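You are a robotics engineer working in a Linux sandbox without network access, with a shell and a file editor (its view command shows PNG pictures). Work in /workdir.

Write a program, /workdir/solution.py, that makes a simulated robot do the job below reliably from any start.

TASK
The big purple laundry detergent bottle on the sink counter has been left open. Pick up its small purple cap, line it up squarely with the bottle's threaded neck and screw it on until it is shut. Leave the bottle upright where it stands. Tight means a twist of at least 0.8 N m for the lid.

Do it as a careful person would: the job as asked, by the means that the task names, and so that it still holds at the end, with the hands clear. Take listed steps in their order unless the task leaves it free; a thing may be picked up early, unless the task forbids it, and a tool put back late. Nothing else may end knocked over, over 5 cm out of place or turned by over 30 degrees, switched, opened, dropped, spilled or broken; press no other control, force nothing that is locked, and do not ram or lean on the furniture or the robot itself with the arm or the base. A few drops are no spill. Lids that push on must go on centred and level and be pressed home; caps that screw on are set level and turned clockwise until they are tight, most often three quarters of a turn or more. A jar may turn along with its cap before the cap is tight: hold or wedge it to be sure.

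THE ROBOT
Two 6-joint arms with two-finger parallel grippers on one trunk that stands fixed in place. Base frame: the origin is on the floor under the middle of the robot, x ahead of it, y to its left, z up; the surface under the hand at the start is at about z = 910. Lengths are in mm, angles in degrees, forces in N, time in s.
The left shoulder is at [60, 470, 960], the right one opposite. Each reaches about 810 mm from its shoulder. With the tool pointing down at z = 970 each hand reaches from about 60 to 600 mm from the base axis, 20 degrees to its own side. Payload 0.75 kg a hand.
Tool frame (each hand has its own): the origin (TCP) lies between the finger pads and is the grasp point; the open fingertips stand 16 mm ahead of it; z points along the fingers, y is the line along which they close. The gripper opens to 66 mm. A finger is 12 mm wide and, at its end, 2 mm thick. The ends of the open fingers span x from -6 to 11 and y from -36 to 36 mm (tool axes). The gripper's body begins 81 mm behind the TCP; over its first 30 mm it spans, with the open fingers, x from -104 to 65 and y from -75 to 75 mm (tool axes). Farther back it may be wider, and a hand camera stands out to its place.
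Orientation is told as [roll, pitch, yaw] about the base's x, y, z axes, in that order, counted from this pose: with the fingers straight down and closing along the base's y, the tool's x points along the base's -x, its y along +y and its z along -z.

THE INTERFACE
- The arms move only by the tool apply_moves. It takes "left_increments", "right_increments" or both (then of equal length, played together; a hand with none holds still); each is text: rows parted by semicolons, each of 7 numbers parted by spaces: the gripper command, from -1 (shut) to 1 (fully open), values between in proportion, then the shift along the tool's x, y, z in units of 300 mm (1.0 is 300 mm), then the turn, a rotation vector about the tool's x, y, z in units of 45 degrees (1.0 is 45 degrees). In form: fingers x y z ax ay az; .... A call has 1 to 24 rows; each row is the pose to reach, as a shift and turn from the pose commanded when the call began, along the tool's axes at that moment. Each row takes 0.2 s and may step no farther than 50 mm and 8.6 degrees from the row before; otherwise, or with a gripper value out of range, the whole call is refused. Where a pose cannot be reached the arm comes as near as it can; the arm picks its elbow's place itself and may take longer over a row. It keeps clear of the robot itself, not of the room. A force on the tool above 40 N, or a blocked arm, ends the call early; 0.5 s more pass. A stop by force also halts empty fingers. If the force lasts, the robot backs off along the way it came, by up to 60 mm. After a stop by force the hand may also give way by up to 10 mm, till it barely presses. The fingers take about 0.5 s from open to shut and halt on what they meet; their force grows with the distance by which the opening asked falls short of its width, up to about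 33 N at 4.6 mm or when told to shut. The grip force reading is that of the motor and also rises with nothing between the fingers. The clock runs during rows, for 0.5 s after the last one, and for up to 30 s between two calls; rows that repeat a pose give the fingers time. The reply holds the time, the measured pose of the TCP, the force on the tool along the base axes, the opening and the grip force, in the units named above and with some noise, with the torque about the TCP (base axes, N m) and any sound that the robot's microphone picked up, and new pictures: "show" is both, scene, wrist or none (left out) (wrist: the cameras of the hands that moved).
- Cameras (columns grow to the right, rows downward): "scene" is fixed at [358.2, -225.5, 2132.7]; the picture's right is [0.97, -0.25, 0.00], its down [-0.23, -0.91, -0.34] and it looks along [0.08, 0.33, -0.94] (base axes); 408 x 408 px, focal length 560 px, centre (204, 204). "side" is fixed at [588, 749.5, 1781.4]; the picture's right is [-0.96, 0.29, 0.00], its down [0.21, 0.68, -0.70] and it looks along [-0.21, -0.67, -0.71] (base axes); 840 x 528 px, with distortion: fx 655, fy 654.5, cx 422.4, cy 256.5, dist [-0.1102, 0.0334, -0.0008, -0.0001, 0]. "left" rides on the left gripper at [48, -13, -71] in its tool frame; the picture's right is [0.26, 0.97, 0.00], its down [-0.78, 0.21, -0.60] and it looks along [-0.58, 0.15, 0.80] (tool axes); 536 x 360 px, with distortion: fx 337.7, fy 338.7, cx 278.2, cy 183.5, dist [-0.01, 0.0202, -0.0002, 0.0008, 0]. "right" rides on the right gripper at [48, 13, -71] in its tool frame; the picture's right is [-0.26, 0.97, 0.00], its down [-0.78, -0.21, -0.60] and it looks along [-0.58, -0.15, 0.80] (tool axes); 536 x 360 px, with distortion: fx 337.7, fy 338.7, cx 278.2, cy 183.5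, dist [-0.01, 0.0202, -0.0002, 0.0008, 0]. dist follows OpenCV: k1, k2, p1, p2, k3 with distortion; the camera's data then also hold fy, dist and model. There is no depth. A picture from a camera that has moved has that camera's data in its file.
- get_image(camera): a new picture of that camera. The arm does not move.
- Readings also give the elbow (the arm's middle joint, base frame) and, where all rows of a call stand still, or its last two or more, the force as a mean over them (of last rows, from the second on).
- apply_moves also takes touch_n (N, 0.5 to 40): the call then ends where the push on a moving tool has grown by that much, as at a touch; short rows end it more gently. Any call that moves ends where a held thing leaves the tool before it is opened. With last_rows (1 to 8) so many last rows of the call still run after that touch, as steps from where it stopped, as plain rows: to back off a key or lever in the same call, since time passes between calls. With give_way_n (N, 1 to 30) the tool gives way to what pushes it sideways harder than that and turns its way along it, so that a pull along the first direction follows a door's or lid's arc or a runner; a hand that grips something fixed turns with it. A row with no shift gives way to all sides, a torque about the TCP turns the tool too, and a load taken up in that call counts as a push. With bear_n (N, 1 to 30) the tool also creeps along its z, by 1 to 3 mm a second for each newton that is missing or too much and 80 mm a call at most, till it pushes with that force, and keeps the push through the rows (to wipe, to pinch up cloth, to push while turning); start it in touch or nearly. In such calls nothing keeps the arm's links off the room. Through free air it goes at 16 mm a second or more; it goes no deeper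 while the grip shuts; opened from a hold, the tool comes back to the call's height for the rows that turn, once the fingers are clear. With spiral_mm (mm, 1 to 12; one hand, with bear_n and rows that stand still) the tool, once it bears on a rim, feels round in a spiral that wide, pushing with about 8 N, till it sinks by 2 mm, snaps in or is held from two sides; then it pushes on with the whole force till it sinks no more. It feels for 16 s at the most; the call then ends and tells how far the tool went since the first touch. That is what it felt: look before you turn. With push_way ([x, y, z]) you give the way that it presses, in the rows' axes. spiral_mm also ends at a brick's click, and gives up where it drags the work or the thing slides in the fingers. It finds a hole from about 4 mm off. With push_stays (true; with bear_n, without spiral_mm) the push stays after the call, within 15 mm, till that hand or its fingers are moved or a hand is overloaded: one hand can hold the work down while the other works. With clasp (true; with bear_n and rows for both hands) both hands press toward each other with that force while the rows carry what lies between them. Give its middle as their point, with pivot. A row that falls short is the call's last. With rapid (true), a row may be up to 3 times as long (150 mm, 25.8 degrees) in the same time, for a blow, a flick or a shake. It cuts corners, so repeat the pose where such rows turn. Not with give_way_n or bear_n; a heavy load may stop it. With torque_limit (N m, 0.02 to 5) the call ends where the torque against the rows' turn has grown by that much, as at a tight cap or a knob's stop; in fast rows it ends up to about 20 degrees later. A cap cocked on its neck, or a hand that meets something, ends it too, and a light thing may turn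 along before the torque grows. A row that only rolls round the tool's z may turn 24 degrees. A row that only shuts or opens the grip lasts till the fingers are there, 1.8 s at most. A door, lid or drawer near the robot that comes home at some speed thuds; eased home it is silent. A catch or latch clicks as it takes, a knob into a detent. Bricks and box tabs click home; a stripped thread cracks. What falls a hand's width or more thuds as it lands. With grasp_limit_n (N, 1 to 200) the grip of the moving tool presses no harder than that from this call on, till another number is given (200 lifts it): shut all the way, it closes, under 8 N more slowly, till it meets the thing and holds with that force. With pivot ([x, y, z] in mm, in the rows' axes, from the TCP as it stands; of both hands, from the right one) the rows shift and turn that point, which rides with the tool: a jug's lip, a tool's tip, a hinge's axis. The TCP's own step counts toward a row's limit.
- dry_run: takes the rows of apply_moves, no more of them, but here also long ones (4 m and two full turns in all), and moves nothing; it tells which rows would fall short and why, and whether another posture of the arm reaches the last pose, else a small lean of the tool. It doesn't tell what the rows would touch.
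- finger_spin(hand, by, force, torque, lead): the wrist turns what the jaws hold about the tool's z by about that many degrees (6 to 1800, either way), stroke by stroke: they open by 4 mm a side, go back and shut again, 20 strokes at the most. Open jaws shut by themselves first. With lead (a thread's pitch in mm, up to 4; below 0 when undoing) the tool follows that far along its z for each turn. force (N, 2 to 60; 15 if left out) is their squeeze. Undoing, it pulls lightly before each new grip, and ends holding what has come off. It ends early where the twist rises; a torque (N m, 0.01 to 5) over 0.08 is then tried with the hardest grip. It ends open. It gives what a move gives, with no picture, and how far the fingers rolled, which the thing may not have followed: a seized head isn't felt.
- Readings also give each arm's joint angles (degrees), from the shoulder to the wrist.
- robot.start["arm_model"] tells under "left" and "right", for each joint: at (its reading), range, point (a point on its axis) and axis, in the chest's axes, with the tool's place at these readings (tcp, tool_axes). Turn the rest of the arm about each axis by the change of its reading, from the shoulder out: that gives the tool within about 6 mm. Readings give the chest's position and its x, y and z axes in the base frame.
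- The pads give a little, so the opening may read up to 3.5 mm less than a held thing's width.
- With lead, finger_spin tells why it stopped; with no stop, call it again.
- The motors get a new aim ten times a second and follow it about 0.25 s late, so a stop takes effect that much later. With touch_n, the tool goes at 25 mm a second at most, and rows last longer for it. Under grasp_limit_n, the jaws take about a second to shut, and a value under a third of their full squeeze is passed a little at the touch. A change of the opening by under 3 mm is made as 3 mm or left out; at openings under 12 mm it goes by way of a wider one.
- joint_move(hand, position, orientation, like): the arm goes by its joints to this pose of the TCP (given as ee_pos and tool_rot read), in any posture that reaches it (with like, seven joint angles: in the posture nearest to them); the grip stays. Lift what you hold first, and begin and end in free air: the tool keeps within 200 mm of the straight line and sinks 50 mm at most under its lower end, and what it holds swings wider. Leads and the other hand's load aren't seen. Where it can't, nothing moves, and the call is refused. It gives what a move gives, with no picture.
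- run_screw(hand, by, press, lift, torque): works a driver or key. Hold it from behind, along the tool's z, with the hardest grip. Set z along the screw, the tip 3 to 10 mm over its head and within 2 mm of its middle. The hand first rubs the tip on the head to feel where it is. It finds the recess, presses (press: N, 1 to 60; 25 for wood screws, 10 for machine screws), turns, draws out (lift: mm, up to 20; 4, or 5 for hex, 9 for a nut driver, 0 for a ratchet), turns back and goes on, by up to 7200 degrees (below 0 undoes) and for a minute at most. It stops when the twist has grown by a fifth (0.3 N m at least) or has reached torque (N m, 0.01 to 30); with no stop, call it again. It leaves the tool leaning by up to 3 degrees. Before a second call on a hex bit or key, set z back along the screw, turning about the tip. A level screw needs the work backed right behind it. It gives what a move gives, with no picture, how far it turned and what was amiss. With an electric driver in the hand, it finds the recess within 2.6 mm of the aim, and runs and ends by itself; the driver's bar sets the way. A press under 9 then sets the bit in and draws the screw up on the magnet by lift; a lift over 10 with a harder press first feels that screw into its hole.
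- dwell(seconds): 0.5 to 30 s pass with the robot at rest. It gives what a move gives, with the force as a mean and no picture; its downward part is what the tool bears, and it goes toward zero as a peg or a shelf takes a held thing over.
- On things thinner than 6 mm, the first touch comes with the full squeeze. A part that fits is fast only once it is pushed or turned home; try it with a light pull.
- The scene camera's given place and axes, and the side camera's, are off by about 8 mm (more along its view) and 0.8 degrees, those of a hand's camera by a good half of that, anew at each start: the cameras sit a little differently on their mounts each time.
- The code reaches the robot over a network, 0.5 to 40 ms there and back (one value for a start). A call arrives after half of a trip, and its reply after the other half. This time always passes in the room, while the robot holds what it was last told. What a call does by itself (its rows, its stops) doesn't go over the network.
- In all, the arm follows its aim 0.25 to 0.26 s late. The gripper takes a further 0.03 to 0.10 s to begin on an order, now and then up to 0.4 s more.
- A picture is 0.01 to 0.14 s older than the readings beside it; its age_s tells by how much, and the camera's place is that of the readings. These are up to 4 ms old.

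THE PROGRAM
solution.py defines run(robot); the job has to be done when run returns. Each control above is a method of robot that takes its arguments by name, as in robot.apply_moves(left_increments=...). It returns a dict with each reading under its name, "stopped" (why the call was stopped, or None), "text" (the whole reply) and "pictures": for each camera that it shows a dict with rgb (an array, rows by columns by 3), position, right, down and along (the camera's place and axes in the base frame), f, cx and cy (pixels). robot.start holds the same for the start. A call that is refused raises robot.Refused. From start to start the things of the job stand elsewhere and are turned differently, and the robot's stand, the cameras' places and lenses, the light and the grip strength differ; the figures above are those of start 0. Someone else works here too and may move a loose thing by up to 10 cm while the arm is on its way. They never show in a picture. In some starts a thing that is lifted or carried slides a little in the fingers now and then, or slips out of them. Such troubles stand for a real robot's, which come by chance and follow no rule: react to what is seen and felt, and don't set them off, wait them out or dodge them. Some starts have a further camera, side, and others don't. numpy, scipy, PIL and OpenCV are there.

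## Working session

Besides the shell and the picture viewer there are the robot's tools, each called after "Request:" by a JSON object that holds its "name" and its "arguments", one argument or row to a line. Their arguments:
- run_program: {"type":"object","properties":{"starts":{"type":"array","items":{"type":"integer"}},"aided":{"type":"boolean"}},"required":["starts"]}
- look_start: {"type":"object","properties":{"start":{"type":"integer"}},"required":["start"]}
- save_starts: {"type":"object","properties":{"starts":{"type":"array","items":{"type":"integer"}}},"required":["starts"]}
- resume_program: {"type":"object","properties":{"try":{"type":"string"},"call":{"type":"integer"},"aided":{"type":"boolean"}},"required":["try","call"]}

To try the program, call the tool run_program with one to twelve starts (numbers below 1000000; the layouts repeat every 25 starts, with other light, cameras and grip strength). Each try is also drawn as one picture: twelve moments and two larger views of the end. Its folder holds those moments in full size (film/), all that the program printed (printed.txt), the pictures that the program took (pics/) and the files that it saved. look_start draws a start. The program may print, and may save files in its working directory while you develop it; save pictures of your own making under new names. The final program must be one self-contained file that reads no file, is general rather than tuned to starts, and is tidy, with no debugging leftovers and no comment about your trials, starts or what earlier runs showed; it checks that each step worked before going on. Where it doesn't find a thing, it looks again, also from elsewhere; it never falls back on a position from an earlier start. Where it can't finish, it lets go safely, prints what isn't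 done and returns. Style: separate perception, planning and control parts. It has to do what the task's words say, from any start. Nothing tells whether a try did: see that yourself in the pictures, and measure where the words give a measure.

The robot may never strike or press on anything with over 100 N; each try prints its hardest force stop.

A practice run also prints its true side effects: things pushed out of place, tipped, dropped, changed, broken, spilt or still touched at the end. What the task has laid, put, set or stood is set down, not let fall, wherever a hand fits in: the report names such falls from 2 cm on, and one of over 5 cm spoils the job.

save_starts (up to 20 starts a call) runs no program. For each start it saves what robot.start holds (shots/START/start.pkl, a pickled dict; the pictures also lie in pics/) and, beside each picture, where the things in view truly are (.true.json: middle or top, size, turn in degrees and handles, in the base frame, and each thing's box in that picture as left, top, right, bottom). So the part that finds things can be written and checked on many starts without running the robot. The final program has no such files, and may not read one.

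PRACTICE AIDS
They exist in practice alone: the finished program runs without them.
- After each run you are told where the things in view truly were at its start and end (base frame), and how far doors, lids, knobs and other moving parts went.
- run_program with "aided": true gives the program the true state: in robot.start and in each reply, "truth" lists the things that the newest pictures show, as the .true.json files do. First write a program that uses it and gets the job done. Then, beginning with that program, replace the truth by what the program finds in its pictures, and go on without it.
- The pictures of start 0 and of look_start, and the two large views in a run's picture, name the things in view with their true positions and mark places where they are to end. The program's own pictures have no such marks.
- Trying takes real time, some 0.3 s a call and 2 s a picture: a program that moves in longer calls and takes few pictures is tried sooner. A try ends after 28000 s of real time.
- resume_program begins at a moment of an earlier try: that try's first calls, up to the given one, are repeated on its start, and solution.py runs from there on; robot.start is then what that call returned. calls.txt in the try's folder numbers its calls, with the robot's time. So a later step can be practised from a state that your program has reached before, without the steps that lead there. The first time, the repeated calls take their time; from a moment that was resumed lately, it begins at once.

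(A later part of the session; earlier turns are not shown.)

```bash
cd /workdir; cat dev/src/1_head.py dev/src/4_arm.py
```

```text
"""Screw the purple cap onto the open detergent bottle.

The right hand picks the cap up and passes it to the left hand, which sets it on the neck and turns it
stroke by stroke. The bottle slides easily, so for the tight twist the right hand holds it by its handle;
afterwards the bottle is put back as it stood. Lengths are in mm, angles in degrees.
"""
from dataclasses import dataclass, field
from itertools import cycle

import cv2
import numpy as np
from scipy.ndimage import map_coordinates
from scipy.spatial.transform import Rotation

COUNTER = 910.0
CAP_RADIUS, CAP_HEIGHT = 29.0, 40.0
NECK_RADIUS = 25.9
# Heights over the bottle's foot: the rim that shows, the top of the thread, the top of the seated cap.
RIM_HEIGHT, THREAD_TOP, SEATED_TOP = 252.0, 283.0, 289.0
SEAT_DEPTH = THREAD_TOP + CAP_HEIGHT - SEATED_TOP
BOTTLE_RADIUS, HANDLE_OFFSET, HANDLE_HEIGHT, HANDLE_RADIUS = 83.0, 66.5, 165.0, 11.0
# Outlines of round things as (depth under the top, radius).
CAP_RINGS = ((0.0, 27.0), (1.5, 28.6), (CAP_HEIGHT, 28.7))
SEATED_RINGS = CAP_RINGS[:2] + ((30.0, 28.6),)
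NECK_RINGS = ((0.0, NECK_RADIUS), (7.0, NECK_RADIUS))
# Oval sections of the body as (height, middle, half length, half width, cut); x runs toward the handle.
BODY_SECTIONS = ((252, 0, 26, 26, 26), (244, 0, 26, 26, 26), (232, -1, 32, 30, 31), (224, -5, 40, 32, 32),
                 (212, -5, 57, 36, 24), (197, 0, 78, 43, 22), (187, 0, 82, 46, 22), (122, 0, 82, 46, 22),
                 (114, 0, 82, 46, 78), (102, 0, 82.5, 46, 83), (0, 0, 82.5, 46, 83))
HANDLE_LINE = ((28, 213), (52, 208), (64, 198), (HANDLE_OFFSET, 187), (HANDLE_OFFSET, 117))


# ---------------------------------------------------------------------------------------------- geometry

UP = np.array([0.0, 0.0, 1.0])
LEVEL = np.array([1.0, 1.0, 0.0])
FINGERS_DOWN = np.diag([-1.0, 1.0, -1.0])


def norm(v):
    return np.linalg.norm(v, axis=-1)


def unit(v):
    return v / norm(v)[..., None]


def wrap(angle):
    return (angle + 180) % 360 - 180


def turn(vector):
    """Rotation matrix of a rotation vector."""
    return Rotation.from_rotvec(vector, degrees=True).as_matrix()


def turn_vector(matrix):
    return Rotation.from_matrix(matrix).as_rotvec(degrees=True)


def direction(heading):
    return np.array([np.cos(np.radians(heading)), np.sin(np.radians(heading)), 0.0])


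def heading_of(v):
    return np.degrees(np.arctan2(v[1], v[0]))


def slant(heading, dip):
    """Tool axes with level jaws, the fingers along heading and dip degrees below the horizon."""
    return turn(UP * heading) @ turn([0.0, dip - 90.0, 0.0]) @ FINGERS_DOWN


def tilt_onto(a, b):
    """The least turn that takes the unit vector a to b."""
    normal = np.cross(a, b)
    return turn(np.degrees(np.arctan2(norm(normal), a @ b)) * normal / max(norm(normal), 1e-9))


def circle(centre, axis, radius, count=72):
    a = unit(np.cross(axis, [1.0, 0.0, 0.0] if abs(axis[0]) < 0.9 else [0.0, 1.0, 0.0]))
    t = np.linspace(0, 2 * np.pi, count, endpoint=False)[:, None]
    return centre + radius * (np.cos(t) * a + np.sin(t) * np.cross(axis, a))


@dataclass
class Cylinder:
    """A round thing: the middle of its top, its axis, and the share of its outline that was seen."""
    top: np.ndarray
    axis: np.ndarray = field(default_factory=UP.copy)
    seen: float = 0.0

    @property
    def mouth(self):
        """The middle of a cap's open end."""
        return self.top - CAP_HEIGHT * self.axis


@dataclass
class Bottle:
    """The middle of the bottle's foot, the heading of its handle, and how well its shape was matched."""
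    foot: np.ndarray
    yaw: float = 0.0
    match: float = 0.0

    @property
    def handle(self):
        return self.foot + HANDLE_OFFSET * direction(self.yaw) + HANDLE_HEIGHT * UP


# ----------------------------------------------------------------------------------------------- control

class Trouble(Exception):
    """A step did not work."""


def nominal_mount(picture, position, axes):
    """A hand camera's given place and axes in the tool frame."""
    view = View(picture)
    return axes.T @ (view.origin - position), view.axes @ axes


class Arm:
    """One arm, driven by its joints.

    The joints truly stand a little off their readings; these offsets are learnt from the room's straight edges
    in the hand's pictures. They also stick short of their command; that lag is learnt for either way.
    """
    DEAD_BAND = np.array([0.04, 0.05, 0.07, 0.2, 0.12, 0.2])

    def __init__(self, robot, readings, hand, planar=False):
        self.robot, self.readings, self.hand = robot, readings, hand
        self.links = Linkage(robot.start, hand, planar)
        self.mount = nominal_mount(robot.start["pictures"][hand], *self.read_pose())
        self.white = np.ones(3)
        self.offsets, self.doubt = np.zeros(9), np.diag([1.5] * 6 + [0.5] * 3) ** 2
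        self.lag = np.array([[-0.1, -1.8, -0.7, -0.3, -0.6, -0.2], [0.1, 0.45, 0.4, 0.3, 0.2, 0.2]])
        self.rising = np.ones(6, int)
        self.grip, self.held = 1.0, Cylinder(np.zeros(3))
        self.goal = self.aim = self.angles()

    def reading(self, name):
        return np.array(self.readings[f"{self.hand}_{name}"], float)

    def read_pose(self):
        axes = Rotation.from_euler("xyz", self.reading("tool_rot"), degrees=True).as_matrix() @ FINGERS_DOWN
        return self.reading("ee_pos"), axes

    def angles(self):
        """The joint angles, refined by the finer reading of the tool's pose."""
        return self.links.inverse(*self.read_pose(), self.reading("joint angles")[self.links.joints], exact=True)

    def pose(self, angles=None):
        """Where the tool truly is, or would be at these joint readings."""
        position, axes, _ = self.links.forward((self.angles() if angles is None else angles) + self.offsets[:6])
        return position, axes @ turn(self.offsets[6:])

    def gap(self):
        return float(self.reading("finger_gap"))

    def grips(self, radius):
        return self.grip < 0 and 2 * radius - 8 < self.gap() < 2 * radius + 5

    def holds_cap(self):
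        return self.grips(CAP_RADIUS)

    def note_cap(self, cap):
        """Remember how the cap sits in the hand."""
        position, axes = self.pose()
        self.held = Cylinder(axes.T @ (cap.top - position), axes.T @ cap.axis)

    def cap(self):
        """Where the cap in the hand is now."""
        position, axes = self.pose()
        return Cylinder(position + axes @ self.held.top, axes @ self.held.axis)

    def sync(self):
        """Make the present pose the commanded one."""
        self.goal = self.aim = self.angles()
        try:
            self.readings.update(self.robot.joint_move(hand=self.hand, position=self.reading("ee_pos").tolist(),
                                                       orientation=self.reading("tool_rot").tolist()))
        except self.robot.Refused:
            pass

    def command(self, aims, **options):
        """Send joint commands as rows; tells whether they all ran."""
        rows = []
        for a, b in zip([self.aim, *aims], aims):
            (p, r, _), (q, s, _) = self.links.forward(a), self.links.forward(b)
            count = 1 + int(max(norm(q - p) / 40, norm(turn_vector(s @ r.T)) / 7))
            rows += [a + (b - a) * k / count for k in range(1, count + 1)]
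        for first in range(0, len(rows), 24):
            origin, axes, _ = self.links.forward(self.aim)
            part = rows[first:first + 24]
            numbers = [[self.grip, *((p - origin) @ axes / 300), *(turn_vector(axes.T @ r) / 45)]
                       for p, r, _ in map(self.links.forward, part)]
            text = "; ".join(" ".join(f"{v:.5f}" for v in row) for row in numbers)
            reply = self.robot.apply_moves(**{self.hand + "_increments": text}, **options)
            self.readings.update(reply)
            self.aim = part[-1]
            if reply["stopped"]:
                self.goal = self.aim = self.angles()
                return False
            if "out of reach" in reply["text"]:
                self.sync()
                return False
        return True

    def _lag_scale(self, angles):
        """The shoulder sticks the more, the farther out the wrist is."""
        position, axes, _ = self.links.forward(angles)
        return np.array([1, self.links.distance(position - self.links.hand * axes[:, 2]) / 450, 1, 1, 1, 1])

    def drive(self, path, loaded=False, hold=2):
        """Run through joint readings. Unless the hand is loaded, learn the lags from where the joints stop."""
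        last = self.goal if loaded else self.angles()
        aims, asked, each = [], np.zeros(6, bool), np.arange(6)
        for angles in path:
            moved = abs(angles - last) > self.DEAD_BAND
            self.rising = np.where(moved, angles > last, self.rising)
            last, asked = np.where(moved, angles, last), asked | moved
            aims.append(np.where(asked, angles + self.lag[self.rising, each] * self._lag_scale(angles), self.aim))
        self.goal = path[-1]
        if not self.command(aims + aims[-1:] * hold):
            return False
        if not loaded:
            lag = np.clip((self.aim - self.angles()) / self._lag_scale(self.goal), -3.5, 3.5)
            self.lag[self.rising, each] += 0.5 * asked * (lag - self.lag[self.rising, each])
        return True

    def follow(self, poses, **options):
        path = [self.goal]
        for position, axes in poses:
            path.append(self.links.inverse(position, axes @ turn(self.offsets[6:]).T, path[-1], self.offsets[:6]))
        return self.drive(path[1:], **options)

    def move(self, position, axes=None, step=22.0, **options):
        """Go in a straight line, by step a row."""
        start, start_axes = self.pose(self.goal)
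        change = np.zeros(3) if axes is None else turn_vector(axes @ start_axes.T)
        count = 1 + int(max(norm(position - start) / step, norm(change) / 5))
        return self.follow([(start + (position - start) * s, turn(change * s) @ start_axes)
                            for s in np.arange(1, count + 1) / count], **options)

    def go(self, position, axes=None, step=22.0, within=1.5):
        """Move through free air and close in on the pose; its height may be twice as far off as the rest."""
        for _ in range(3):
            if self.move(position, axes, step):
                break
        for _ in range(5):
            if norm((self.pose(self.goal)[0] - self.pose()[0]) * [1, 1, 0.5]) < within:
                break
            self.drive([self.goal])
        if norm(position - self.pose()[0]) > 2 * within + 15:
            raise Trouble(f"the {self.hand} hand did not get to its place")

    def relax(self):
        """Stop pushing: ask for the pose that the hand is in."""
        self.goal = self.angles()
        self.command([self.goal + self.lag.mean(0) * self._lag_scale(self.goal)] * 2)

    def set_grip(self, grip):
        self.grip = grip
        for _ in range(2):
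            if self.command([self.aim]):
                break

    def _picture(self):
        self.command([self.aim], show="wrist")
        return View(self.readings["pictures"][self.hand], self.white)

    def _place(self, view):
        position, axes = self.pose()
        view.origin, view.axes = position + axes @ self.mount[0], self.mount[1] @ axes.T
        return view

    def _learn(self, view):
        """Refine the joint offsets by the room's edges, which tell the heading least well."""
        correction, noise = level_correction(view)
        _, axes, rates = self.links.forward(self.angles() + self.offsets[:6])
        rates = np.c_[rates[3:], axes]
        self.doubt = self.doubt + np.eye(9) * 0.05 ** 2
        inverse = np.linalg.inv(rates @ self.doubt @ rates.T + 2 * noise + np.diag([0.1, 0.1, 0.5]) ** 2)
        if np.trace(noise) < 1 and correction @ inverse @ correction < 25:
            gain = self.doubt @ rates.T @ inverse
            self.offsets, self.doubt = self.offsets + gain @ correction, self.doubt - gain @ rates @ self.doubt

    def look(self, learn=True):
        """A picture from the hand's camera. Without learning, places measured before keep their meaning."""
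        view = self._place(self._picture())
        if learn:
            self._learn(view)
        return self._place(view)

    def calibrate(self):
        """Find how the camera sits on the hand and its colour cast; tells whether the fingers showed."""
        view = self._picture()
        *mount, seen = fit_mount(view, *self.mount, self.gap())
        if seen > 0.6:
            self.mount, self.white = mount, white_of(view)
        return seen > 0.6
```

```bash
cd /workdir; cat dev/src/3_planning.py; cat dev/exp_fault.py; cat dev/sum.sh
```

```text
# ---------------------------------------------------------------------------------------------- planning

SETTING_DIP = 45.0


class Linkage:
    """Kinematics of one arm. A planar arm keeps its forearm unrolled, so its hand heads away from the shoulder."""
    ELBOW, ROLL, LEAST_BEND = 2, 3, 21.0

    def __init__(self, start, hand, planar):
        model, chest = start["arm_model"][hand], np.array(start["chest position"])
        self.joints = [i for i, axis in enumerate(model["axis"]) if np.any(axis)]
        self.planar = planar
        self.zero = np.array(model["at"])[self.joints]
        self.points = np.array(model["point"])[self.joints] + chest
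        self.axes = unit(np.array(model["axis"])[self.joints])
        self.tcp = np.array(model["tcp"]) + chest
        self.tool = Rotation.from_matrix(np.transpose(model["tool_axes"])).as_matrix()
        self.shoulder = self.points[1]
        self.hand = norm(self.tcp - self.points[4])
        length = norm(self.points[2] - self.points[1]) + norm(self.points[4] - self.points[2])
        self.reach = length * np.cos(np.radians(self.LEAST_BEND / 2))

    def forward(self, angles):
        """The tool's position and axes, and their rates per degree of each joint."""
        rotation, shift, axes, points = np.eye(3), np.zeros(3), [], []
        for axis, point, step in zip(self.axes, self.points, turn(self.axes * (angles - self.zero)[:, None])):
            axes.append(rotation @ axis)
            points.append(rotation @ point + shift)
            rotation, shift = rotation @ step, shift + rotation @ (point - step @ point)
        position = rotation @ self.tcp + shift
        rates = np.c_[np.radians(np.cross(axes, position - np.array(points))), axes].T
        return position, rotation @ self.tool, rates

    def inverse(self, position, axes, seed, offsets=0.0, exact=False):
        """Joint readings near the seed that give this pose when the joints are off by offsets."""
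        angles = np.array(seed, float)
        for _ in range(30):
            p, r, rates = self.forward(angles + offsets)
            miss = np.r_[position - p, turn_vector(axes @ r.T)]
            if self.planar and not exact:
                angles[self.ROLL], rates[:, self.ROLL], rates[5], miss[5] = 0, 0, 0, 0
            step = np.linalg.solve(rates.T @ rates + 0.01 * np.eye(6), rates.T @ miss)
            if not exact and angles[self.ELBOW] + step[self.ELBOW] < self.LEAST_BEND:
                bend = self.LEAST_BEND - angles[self.ELBOW]
                miss, rates[:, self.ELBOW] = miss - bend * rates[:, self.ELBOW], 0
                rates[3:], miss[3:] = 10 * rates[3:], 10 * miss[3:]
                step = np.linalg.solve(rates.T @ rates + 0.01 * np.eye(6), rates.T @ miss)
                step[self.ELBOW] = bend
            angles += step / max(1, abs(step).max() / 10)
            if abs(step).max() < 0.005:
                break
        return angles

    def heading(self, point):
        return heading_of(point - self.shoulder)

    def distance(self, point):
        return norm((point - self.shoulder) * LEVEL)

    def slack(self, position, axes):
        """How far the wrist is from the end of its reach."""
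        return self.reach - norm(position - self.hand * axes[:, 2] - self.shoulder)

    def facing(self, point, dip, back=0.0):
        """The pose that heads from the shoulder to the point and stays back short of it."""
        return point - back * direction(self.heading(point)), slant(self.heading(point), dip)


def rest_pose(links, swing=0.0):
    """Over the counter's front, clear of everything and facing the wall."""
    position = links.shoulder * [0, 0.85, 0] + [400.0, 0.0, COUNTER + 320]
    return position, slant(links.heading(position) + swing, 35)


def watch_pose(links, foot):
    """From here the right hand's camera has the whole bottle between and under the fingers."""
    aside = 30 * direction(links.heading(foot) + 90)
    return links.facing(foot + aside + UP * 215, 44, 260)


def waiting_pose(links, foot):
    """Facing the bottle from above its height, out of the other hand's way."""
    return links.facing(foot + UP * (THREAD_TOP + 70), 30, min(200, links.distance(foot) - 350))


def picking_dip(links, top):
    """The steepest that the hand can come down on the cap, which leaves the most room for the other hand."""
    return next((dip for dip in range(56, 30, -1) if links.slack(*links.facing(top, dip)) > 12), 30)


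def peering_place(camera, held, axes, neck, distance):
    """Where the hand has to be for its camera to see the neck, from that distance, just under the held cap."""
    edge = (circle(held.mouth, held.axis, CAP_RADIUS) - camera) @ axes.T
    slope = (edge[:, 2] / norm(edge * LEVEL)).min() - 0.085
    return neck - distance * (unit(edge.mean(0) * LEVEL) + slope * UP) - axes @ camera


def bare_spot(links, foot, clutter, near):
    """A place on the counter, close to near, on which the hand can come down past the bottle and the clutter."""
    def cost(spot):
        position, axes = links.facing(spot + 30 * UP, SETTING_DIP)
        lacking = (170 - abs((foot - spot) @ axes[:, 1]), -links.slack(position, axes),
                   70 - norm((clutter - spot) * LEVEL).min(initial=70))
        return norm(spot - near) + 10 * np.clip(lacking, 0, None).sum()

    grid = np.stack(np.meshgrid(*[np.arange(-180.0, 181, 15)] * 2, [0.0]), -1).reshape(-1, 3)
    return min(near * LEVEL + COUNTER * UP + grid, key=cost)


def screwing_dip(links, foot):
    """The farther the bottle, the flatter the hand has to lie."""
    return np.interp(links.distance(foot), [500, 670], [28, 15])


def widest_swing(links, position, dip):
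    """How far the hand can swing to either side about the cap."""
    heading = links.heading(position)
    return next((s for s in range(35, 15, -1) if links.slack(position, slant(heading + s, dip)) > 8), 15)


def holding_dip(links, handle):
    """Hand and forearm nearly in line are stiffest against a sideways push."""
    return np.interp(links.distance(handle), [620, 760], [10, 0])


def turning_shift(holder, turner, foot, clutter, farthest=45):
    """The short shift after which the bottle turns freely and its handle comes within the holding arm's reach.

    The clutter is given relative to the foot. A shift along the turning hand's fingers tends to tip the bottle.
    """
    clear = BOTTLE_RADIUS + 13
    clutter = clutter[norm(clutter * LEVEL) < clear + farthest] * LEVEL
    shifts = np.stack(np.meshgrid(*[np.arange(-farthest, farthest + 1, 3.0)] * 2, [0.0]), -1).reshape(-1, 3)
    shifts = shifts[norm(shifts) <= farthest]
    touched = np.clip(clear - norm(clutter - shifts[:, None]), 0, None).sum(1)
    beyond = np.clip(holder.distance(foot + shifts) - HANDLE_OFFSET - 760, 0, None)
    lengthwise = abs(shifts @ direction(turner.heading(foot)))
    return shifts[np.argmin(np.sqrt(touched) + 0.2 * beyond ** 2 + 0.1 * norm(shifts) + 0.05 * lengthwise)]


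def handle_angle(links, bottle):
    """How far the bottle has to turn clockwise for its handle to face the arm."""
    return wrap(bottle.yaw - links.heading(bottle.foot) - 180)


import sys,os,numpy as np
sys.path.insert(0,'/workdir/dev')
import spy,sol
from sol import *
def f(R):
    S=None
    if S is None:
        b=np.array([t for t in R.start['truth'] if 'deter' in t['name']][0]['centre'][:2]);S=min(AT,key=lambda s:norm(b-AT[s]))
    kind,arg=PLAN[S];print('! FAULT',kind,arg);j=Job(R);n=[0]
    def after(name,fn,times=1):
        o=getattr(Job,name)
        def g(s,*a,**k):
            r=o(s,*a,**k);n[0]+=1
            if n[0]<=times: fn(s)
            return r
        setattr(Job,name,g)
    def before(name,fn,times=1):
        o=getattr(Job,name)
        def g(s,*a,**k):
            n[0]+=1
            if n[0]<=times: fn(s)
            return o(s,*a,**k)
        setattr(Job,name,g)
    def drop(arm):
        g=arm.grip;arm.set_grip(1);R.dwell(seconds=1);arm.set_grip(g);R.get_image(camera='scene')
    def fail(s): raise Trouble('injected')
    upto=True
    if kind=='cap': before('pick_cap',lambda s:setattr(s,'cap',Cylinder(s.cap.top+np.r_[arg,0])))
    if kind=='bottle': before('pass_cap',lambda s:setattr(s,'bottle',Bottle(s.bottle.foot+np.r_[arg,0],s.bottle.yaw+40)))
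    if kind=='late': before('find_neck',lambda s:setattr(s,'bottle',Bottle(s.bottle.foot+np.r_[arg,0],s.bottle.yaw)))
    if kind=='dropR':
        def d(s): s.right.go(*s.right.links.facing(s.cap.top+arg*UP,50,20),within=8);drop(s.right)
        before('pass_cap',d)
    if kind=='dropP': before('part_hands',lambda s:(s.left.set_grip(1),s.left.move(*s.left.links.facing(s.left.pose()[0],20,70)),drop(s.right)))
    if kind=='dropL': before('slip_on',lambda s:drop(s.left))
    if kind=='noseat': before('slip_on',fail,99);upto=False
    if kind=='nopass': before('pass_cap',fail,99);upto=False
    if kind=='handle': before('hold_handle',lambda s:setattr(s,'bottle',Bottle(s.bottle.foot,s.bottle.yaw+arg)));upto=False
    if upto: j.insist(j.survey,2) and j.insist(j.prepare,2) and j.insist(j.put_cap_on,5)
    else:
        o=Job.insist;Job.insist=lambda s,st,t:o(s,st,min(t,2));print('Not done:',j.do())
    R.get_image(camera='scene')
AT={0:(541,192),1:(572,76),2:(416,144),3:(614,172),4:(667,181),5:(502,111),6:(637,147),7:(624,170),8:(530,129),9:(586,117),11:(469,0),12:(528,143),14:(601,119),15:(546,68),22:(532,204),23:(587,133),24:(660,189)}
PLAN={0:('cap',(100,0)),1:('cap',(-70,-70)),3:('cap',(-60,80)),8:('bottle',(80,-60)),9:('late',(-50,80)),22:('dropR',120),23:('dropP',0),14:('dropL',0),24:('noseat',0),2:('noseat',0),11:('nopass',0),15:('handle',45)}
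run=spy.spy(f)
for d in $(ls -d runs/$1_start* | sort -V); do echo "${d#runs/}: $(grep -E '^=>|^!.*STOP|Trouble|Error|Not done|^== end' $d/out.txt | cut -c1-${2:-110} | sed 's/  */ /g' | tr '\n' ';') $(grep '^T ' $d/out.txt | tail -1)"; done
```

```bash
cd /workdir; tail -n 45 runs/035_start49/out.txt | cut -c1-230; echo ------; tail -n 60 runs/035_start52/out.txt | cut -c1-230
```

```text
v 61 bottle [662.  193.4 907. ] yaw 143 match 0.70 err[ 2.   4.4 -3. ] -6
== 62 find_neck
#63 t97 l n5 p[537.3, 227.1, 1199.7] ypr[-25.4  27.3  -3.2] F[17 -8  9] T[0.22, 0.42, -0.02] g55.6/33 q[27  0 84  0 33  3] 
g 63 l miss [-0.9  0.9  0. ] lag [-0.1 -2.5 -1.  -0.2 -0.3 -0.3][ 0.2 -0.2 -0.2  0.3  0.2  0.1]
#64 t98 l n1 p[537.2, 227.1, 1199.7] ypr[-25.4  27.3  -3.2] F[16 -8  8] T[0.22, 0.41, 0.01] g55.6/33 q[27  0 84  0 33  3] show=wrist
T 64 lau [660, 189, 1051] y149 t0 lid [539, 217, 1207] y126 t11 rel -23
l 64 corr [0.  0.  0.2] sd 0.37
v 64 left cap [ 546.8  221.4 1229.2] moved[0.1 0.  0. ] tilt[ 9.8 -4.6] seen 0.70 err[7.8 4.4 2.2]
v 64 left neck [ 666.8  194.2 1164.2] moved[-7.1  2.2  1.5] tilt[0. 0.] seen 0.98 err[6.8 5.2 2.2]
#65 t99 l n5 p[595.1, 213.6, 1194.7] ypr[-24.   27.5  -2.8] F[-18   8 -11] T[-0.11, -0.41, 0.02] g55.6/33 q[26 12 70  0 36  3] 
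g 65 l miss [-1.2  0.1  0.1] lag [-0.1 -2.5 -1.  -0.1 -0.3 -0.3][ 0.2 -0.2 -0.2  0.3  0.1  0.1]
#66 t100 l n1 p[595.1, 213.6, 1194.9] ypr[-24.   27.4  -2.8] F[-17   7 -10] T[-0.1, -0.37, -0.01] g55.6/33 q[26 12 69  0 36  3] show=wrist
T 66 lau [660, 189, 1051] y149 t0 lid [597, 204, 1202] y128 t11 rel -21
l 66 corr [-0. -0.  0.] sd 0.39
v 66 left cap [ 604.6  207.6 1224.6] moved[-0.1 -0.  -0. ] tilt[ 9.9 -4.6] seen 0.72 err[7.6 3.6 2.6]
v 66 left neck [ 665.1  194.4 1165. ] moved[-1.4  1.5  0.5] tilt[ 0. -0.] seen 0.97 err[5.1 5.4 3. ]
Trouble: injected.
== 66 set_cap_down
#67 t103 l n13 p[419.0, 81.8, 1254.6] ypr[-44.6  46.2  -2.7] F[-15  18 -21] T[-0.32, -0.29, -0.08] g55.6/33 q[47 16 40  0 80  4] 
g 67 l miss [-1.9 -1.3 -0. ] lag [-0.1 -2.5 -1.  -0.1 -0.3 -0.3][ 0.1 -0.1 -0.2  0.2  0.1 -0. ]
#68 t106 l n18 p[491.6, 47.4, 1119.1] ypr[-41.2  39.4  -3.6] F[-1  3 -6] T[-0.32, -0.08, -0.06] g55.4/33 q[44 18 68  0 43  5] 
! 68 STOP stopped in row 13 (left hand): the force on the tool passed its limit at 40 N (the readings are from after the stop) (hand on the other arm); the commanded pose is now the measured one
#69 t109 l n10 p[536.6, 26.0, 1048.4] ypr[-39.3  37.6  -4.8] F[ 3 -2  0] T[-0.18, -0.21, 0.0] g55.6/33 q[43 28 67  0 33  6] 
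! 69 STOP stopped in row 10 (left hand): the force on the tool passed its limit at 40 N (the readings are from after the stop) (hand on the other arm); the commanded pose is now the measured one
#70 t111 l n7 p[537.5, 24.4, 1011.3] ypr[-38.9  41.   -4. ] F[ 9 12 16] T[-1.12, 0.72, -0.38] g55.4/32 q[43 31 67 -1 33  7] 
#71 t112 l n3 p[536.4, 24.3, 998.9] ypr[-38.8  42.5  -4.6] F[ 5 23 18] T[-1.28, 0.82, -0.27] g55.4/33 q[43 32 68  0 33  6] 
#72 t113 l n3 p[536.2, 23.9, 992.8] ypr[-39.   43.2  -4.3] F[ 8 23 23] T[-1.39, 0.85, -0.2] g55.4/33 q[43 32 68  0 33  6] 
#73 t114 l n3 p[505.6, 1.2, 948.8] ypr[-42.8  47.7  -3.6] F[11  8 15] T[-1.37, 1.17, -0.3] g55.6/33 q[46 35 69  0 33  5] 
#74 t116 l n5 p[511.1, -0.5, 982.9] ypr[-45.1  44.1  -0.6] F[-1  0 -6] T[0.31, 0.23, 0.04] g55.6/33 q[46 33 68 -1 33  2] 
#75 t117 l n5 p[506.8, -2.2, 963.6] ypr[-43.1  45.5  -3.4] F[ 6 -8 20] T[0.64, 0.45, -0.05] g55.6/33 q[47 34 69  0 32  5] 
g 75 l miss [-1.3 -3.3 -0.9] lag [-0.1 -2.1 -0.5  0.3 -0.3 -2. ][ 3.   2.3  1.5  0.3  0.4 -0.3]
#76 t120 l n11 p[508.9, -4.4, 955.1] ypr[-43.   42.9  -4. ] F[ 3 -6 28] T[0.75, 0.91, 0.07] g55.6/33 q[46 34 72  0 27  5] 
#77 t121 l n1 p[512.2, 4.0, 928.9] ypr[-41.7  45.5  -4.2] F[ 3 -1 18] T[-0.13, 0.49, 0.0] g65.1/0 q[46 36 72  0 27  5] 
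#78 t124 l n10 p[462.4, 15.5, 969.1] ypr[-45.8  46.5  -2.6] F[ 18 -15  -2] T[-0.48, 0.32, 0.04] g65.7/0 q[48 26 82  0 29  4] 
== 78 withdraw
#79 t127 l n16 p[411.1, 31.4, 1217.0] ypr[-49.4  47.7  -1.5] F[-14  20 -20] T[-0.33, -0.21, 0.01] g65.7/0 q[51 22 39  0 77  2] 
#80 t132 l n19 p[394.0, 398.1, 1224.2] ypr[-10.6  35.8  -3.6] F[ 8 -3 10] T[0.16, 0.44, 0.06] g65.7/0 q[ 11 -31 103   2  54   2] 
g 80 l miss [-4.3  2.7 -3.6] lag [ 0.5 -0.2 -0.1  0.2  0.1 -1. ][ 0.9  1.5 -0.  -0.8 -0.   0.4]
#81 t134 r n10 p[522.6, -83.7, 1178.4] ypr[45.  50.6 -9.6] F[-8 -7 -5] T[0.24, -0.2, 0.04] g65.9/0 q[42 39 15 -6 87 -8] 
! 81 TXT right hand out of reach, approached as far as the arm can: row 8 (row 8: the arm is stretched; short by 11.0 mm and 0.0 degrees)
#82 t134 r n1 p[526.6, -80.3, 1160.2] ypr[45.3 52.3 -9.6] F[10  8  7] T[-0.13, 0.36, 0.1] g65.9/0 q[42 39 19 -6 85 -8] 
#83 t139 r n19 p[401.1, -399.0, 1234.5] ypr[12.  34.4 -0.3] F[10  5  9] T[-0.06, -0.37, -0.03] g65.9/0 q[ 12 -30 101   0  54   0] 
g 83 r miss [1.7 1.8 1.6] lag [-0.2 -3.  -0.9  0.  -0.3  0.1][ 0.1 -0.3  0.2  0.1 -0.1  0. ]
Not done: ['the cap is not on the bottle', 'the cap is not tight']
== end 84 real 241s
------
== 66 find_neck
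#67 t100 l n5 p[314.0, 217.5, 1201.0] ypr[-43.5  24.1  -3.2] F[ 7 -7  6] T[-0.23, -0.31, 0.01] g55.5/32 q[ 45 -35 117   0  32   3] 
#68 t101 l n3 p[317.5, 219.8, 1211.3] ypr[-42.9  22.4  -3.6] F[ 1  1 -9] T[0.23, 0.33, 0.0] g55.5/32 q[ 44 -35 116   0  31   3] 
#69 t102 l n3 p[316.3, 221.0, 1204.5] ypr[-42.7  23.6  -3.1] F[ 8 -6  7] T[-0.29, -0.22, -0.06] g55.5/32 q[ 44 -35 116   0  32   4] 
g 69 l miss [ 1.4  1.4 -1.5] lag [-0.2 -3.5 -1.   0.1 -0.5 -0.9][ 0.1 -0.1  0.3  0.8  0.3  0.1]
#70 t103 l n1 p[316.2, 221.0, 1204.2] ypr[-42.6  23.7  -3.1] F[ 8 -6  7] T[-0.28, -0.22, -0.02] g55.5/33 q[ 44 -35 116   0  32   4] show=wrist
T 70 lau [416, 144, 1051] y-33 t0 lid [323, 218, 1203] y114 t10 rel 147
l 70 corr [-0.   0.  -0.1] sd 0.43
v 70 left cap [ 318.9  214.2 1226.1] moved[-1.1  1.   0. ] tilt[ 8.  -7.8] seen 0.78 err[-4.1 -3.8  3.1]
v 70 left neck [ 409.3  142.5 1165. ] moved[-0.3  0.3  1. ] tilt[-0. -0.] seen 1.00 err[-6.7 -1.5  3. ]
#71 t104 l n5 p[358.6, 185.5, 1203.3] ypr[-42.4  23.2  -3.5] F[-7  7 -8] T[0.25, 0.33, -0.04] g55.5/32 q[ 43 -24 110   1  28   3] 
g 71 l miss [ 0.2 -0.4  0.5] lag [-0.  -3.5 -1.   0.1 -0.4 -0.4][ 0.1 -0.1  0.3  0.4  0.3  0.1]
#72 t105 l n1 p[358.7, 185.5, 1203.6] ypr[-42.4  23.1  -3.4] F[-5  6 -6] T[0.25, 0.29, -0.03] g55.5/32 q[ 43 -24 110   1  28   3] show=wrist
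T 72 lau [416, 144, 1051] y-33 t0 lid [365, 181, 1203] y114 t10 rel 147
l 72 corr [-0. -0.  0.] sd 0.25
v 72 left cap [ 360.   177.2 1225.7] moved[ 0.  -0.1  0. ] tilt[ 7.9 -7.2] seen 0.73 err[-5.  -3.8  2.7]
v 72 left neck [ 408.4  142.7 1165.5] moved[-0.1  1.3  0.2] tilt[-0. -0.] seen 1.00 err[-7.6 -1.3  3.5]
Trouble: injected.
== 72 set_cap_down
#73 t109 l n14 p[324.2, -42.9, 1247.4] ypr[-60.4  42.9  -3.1] F[ -8  17 -14] T[-0.29, -0.12, -0.06] g55.5/32 q[63 30 20  0 83  4] 
g 73 l miss [ -3.7  12.  -13.2] lag [-0.  -3.5 -0.4 -0.1 -0.4 -0.4][ 0.3 -0.5  0.3  0.4 -0.1  0.3]
#74 t112 l n17 p[388.6, -117.1, 1090.2] ypr[-57.9  37.7  -3.9] F[ 12 -21  10] T[-0.31, -0.03, -0.14] g55.5/31 q[61 34 49  0 45  5] 
! 74 STOP stopped in row 14 (left hand): the force on the tool passed its limit at 40 N (the readings are from after the stop) (hand on the other arm); the commanded pose is now the measured one
#75 t114 l n8 p[395.9, -128.3, 1076.4] ypr[-57.5  35.5  -4.7] F[ 14 -24  10] T[0.19, 0.3, -0.1] g55.5/32 q[61 36 49  0 40  5] 
! 75 STOP stopped in row 6 (left hand): the force on the tool passed its limit at 40 N (the readings are from after the stop) (hand on the other arm); the commanded pose is now the measured one
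#76 t115 l n8 p[400.8, -139.4, 1066.1] ypr[-57.8  35.   -4.4] F[ 14 -24  10] T[0.03, 0.19, -0.25] g55.5/31 q[61 39 46  0 40  5] 
! 76 STOP stopped in row 6 (left hand): the force on the tool passed its limit at 40 N (the readings are from after the stop) (hand on the other arm); the commanded pose is now the measured one
Trouble: the left hand did not get to its place.
== 76 set_cap_down
#77 t119 l n15 p[312.3, -30.9, 1276.9] ypr[-60.7  39.3  -3. ] F[  5 -12   5] T[-0.24, -0.15, 0.05] g55.5/32 q[63 25 25  0 80  4] 
#78 t120 l n3 p[314.4, -29.1, 1272.9] ypr[-60.8  40.2  -3. ] F[ -9  17 -16] T[-0.25, -0.2, 0.06] g55.5/32 q[63 25 25  0 81  4] 
#79 t121 l n3 p[318.8, -33.7, 1259.2] ypr[-60.1  41.6  -3. ] F[ 4 -6 11] T[0.41, 0.11, 0.02] g55.5/32 q[63 25 26  0 80  4] 
g 79 l miss [-8.9 21.2 -1.4] lag [ 0.  -1.  -3.1 -0.1 -0.4 -0.3][0.2 2.5 0.3 0.4 2.7 0.2]
#80 t125 l n18 p[396.5, -137.8, 1042.7] ypr[-57.8  38.9  -3.9] F[ 14 -26  10] T[0.25, 0.27, -0.15] g55.5/32 q[61 40 46  0 42  5] 
! 80 STOP stopped in row 16 (left hand): the force on the tool passed its limit at 40 N (the readings are from after the stop) (hand on the other arm); the commanded pose is now the measured one
#81 t126 l n7 p[405.3, -152.2, 1032.6] ypr[-57.7  37.1  -4.4] F[ 15 -26   8] T[-0.36, 0.04, -0.2] g55.5/32 q[61 45 41  0 41  5] 
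! 81 STOP stopped in row 6 (left hand): the force on the tool passed its limit at 40 N (the readings are from after the stop) (hand on the other arm); the commanded pose is now the measured one
#82 t128 l n6 p[389.5, -154.4, 956.0] ypr[-58.9  45.   -3.1] F[  8 -12  10] T[-0.8, -0.55, 0.02] g55.5/31 q[62 49 44  0 42  5] 
#83 t129 l n4 p[384.6, -157.2, 965.3] ypr[-59.1  43.7  -3.5] F[ 18 -34   2] T[0.33, 0.25, -0.01] g55.5/32 q[63 48 45  0 41  5] 
g 83 l miss [-2.   0.7 -4.5] lag [ 0.  -0.9 -3.1 -0.1 -0.3 -0.2][ 0.2  2.1 -0.   0.4  2.2  0.1]
#84 t132 l n12 p[386.5, -161.7, 954.7] ypr[-59.3  41.1  -3.7] F[  4 -10  24] T[0.62, 0.28, -0.03] g55.5/32 q[63 48 48  0 35  5] 
#85 t133 l n1 p[386.3, -159.7, 930.9] ypr[-59.6  43.1  -3.3] F[-4  3 10] T[0.08, -0.4, 0.24] g65.2/0 q[63 49 49  0 35  4] 
#86 t136 l n10 p[369.2, -125.8, 977.5] ypr[-59.2  43.5  -3.5] F[ 12 -27   1] T[0.4, 0.13, -0.02] g65.5/0 q[63 38 61  0 35  5] 
== 86 withdraw
#87 t138 l n15 p[360.8, -109.7, 1025.0] ypr[-61.1  50.6  -0.4] F[  6 -11   6] T[0.25, 0.19, -0.01] g65.5/0 q[63 37 51 -1 53  2] 
! 87 STOP stopped in row 7 (left hand): the force on the tool passed its limit at 40 N (the readings are from after the stop) (hand on the other arm); the commanded pose is now the measured one
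#88 t143 l n24 p[396.2, 365.4, 1223.8] ypr[-16.1  33.8  -4.4] F[ 2 -2 -7] T[-0.05, -0.23, 0.01] g65.5/0 q[ 16 -30 104   4  51   1] 
#89 t144 l n4 p[400.6, 404.6, 1239.1] ypr[-9.4 32.8 -5.3] F[  0  -2 -10] T[-0.01, -0.37, 0.01] g65.5/0 q[  9 -31 102   4  52   2] 
g 89 l miss [-3.9  4.9  5.9] lag [ 1.2 -0.1 -2.8 -0.1 -0.6 -0.2][ 0.2  2.1  0.1 -1.6  1.7  1.2]
#90 t147 r n9 p[301.0, -207.0, 1207.9] ypr[43.  52.4  2.5] F[ -2   1 -10] T[0.18, -0.28, -0.02] g65.8/0 q[ 48 -20  90  -1  73   6] 
#91 t150 r n15 p[352.7, -460.3, 1189.8] ypr[ 1.6 47.6 -5.2] F[ 7  4 11] T[-0.08, 0.4, -0.08] g65.8/0 q[  7 -35 106  -8  67   3] 
#92 t151 r n3 p[357.6, -466.3, 1194.1] ypr[ 1.  45.9 -5.5] F[-1  2 -3] T[-0.01, 0.36, -0.07] g65.8/0 q[  5 -35 106  -8  66   2] 
#93 t152 r n3 p[363.8, -455.5, 1203.9] ypr[ 3.3 44.2 -5.4] F[-7 -3 -9] T[-0.05, 0.37, -0.04] g65.8/0 q[  7 -34 104  -7  65   2] 
#94 t154 r n3 p[366.2, -449.6, 1209.6] ypr[ 4.2 43.1 -5.2] F[ -8  -2 -10] T[0.05, 0.23, 0.0] g65.8/0 q[  8 -34 104  -7  64   2] 
#95 t155 r n3 p[367.8, -446.2, 1211.4] ypr[ 4.8 42.7 -5.4] F[-7 -2 -9] T[-0.09, 0.35, -0.1] g65.8/0 q[  8 -34 104  -7  64   2] 
#96 t156 r n3 p[368.2, -444.8, 1213.8] ypr[ 5.1 42.4 -5.2] F[-5 -1 -5] T[-0.12, 0.29, -0.04] g65.8/0 q[  9 -34 103  -7  64   2] 
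Trouble: the right hand did not get to its place.
Not done: ['the cap is not on the bottle', 'the cap is not tight', 'the hands are not clear']
T 97 lau [398, 144, 1051] y-43 t0 lid [379, -156, 930] y102 t0 rel 145
== end 97 real 318s
```

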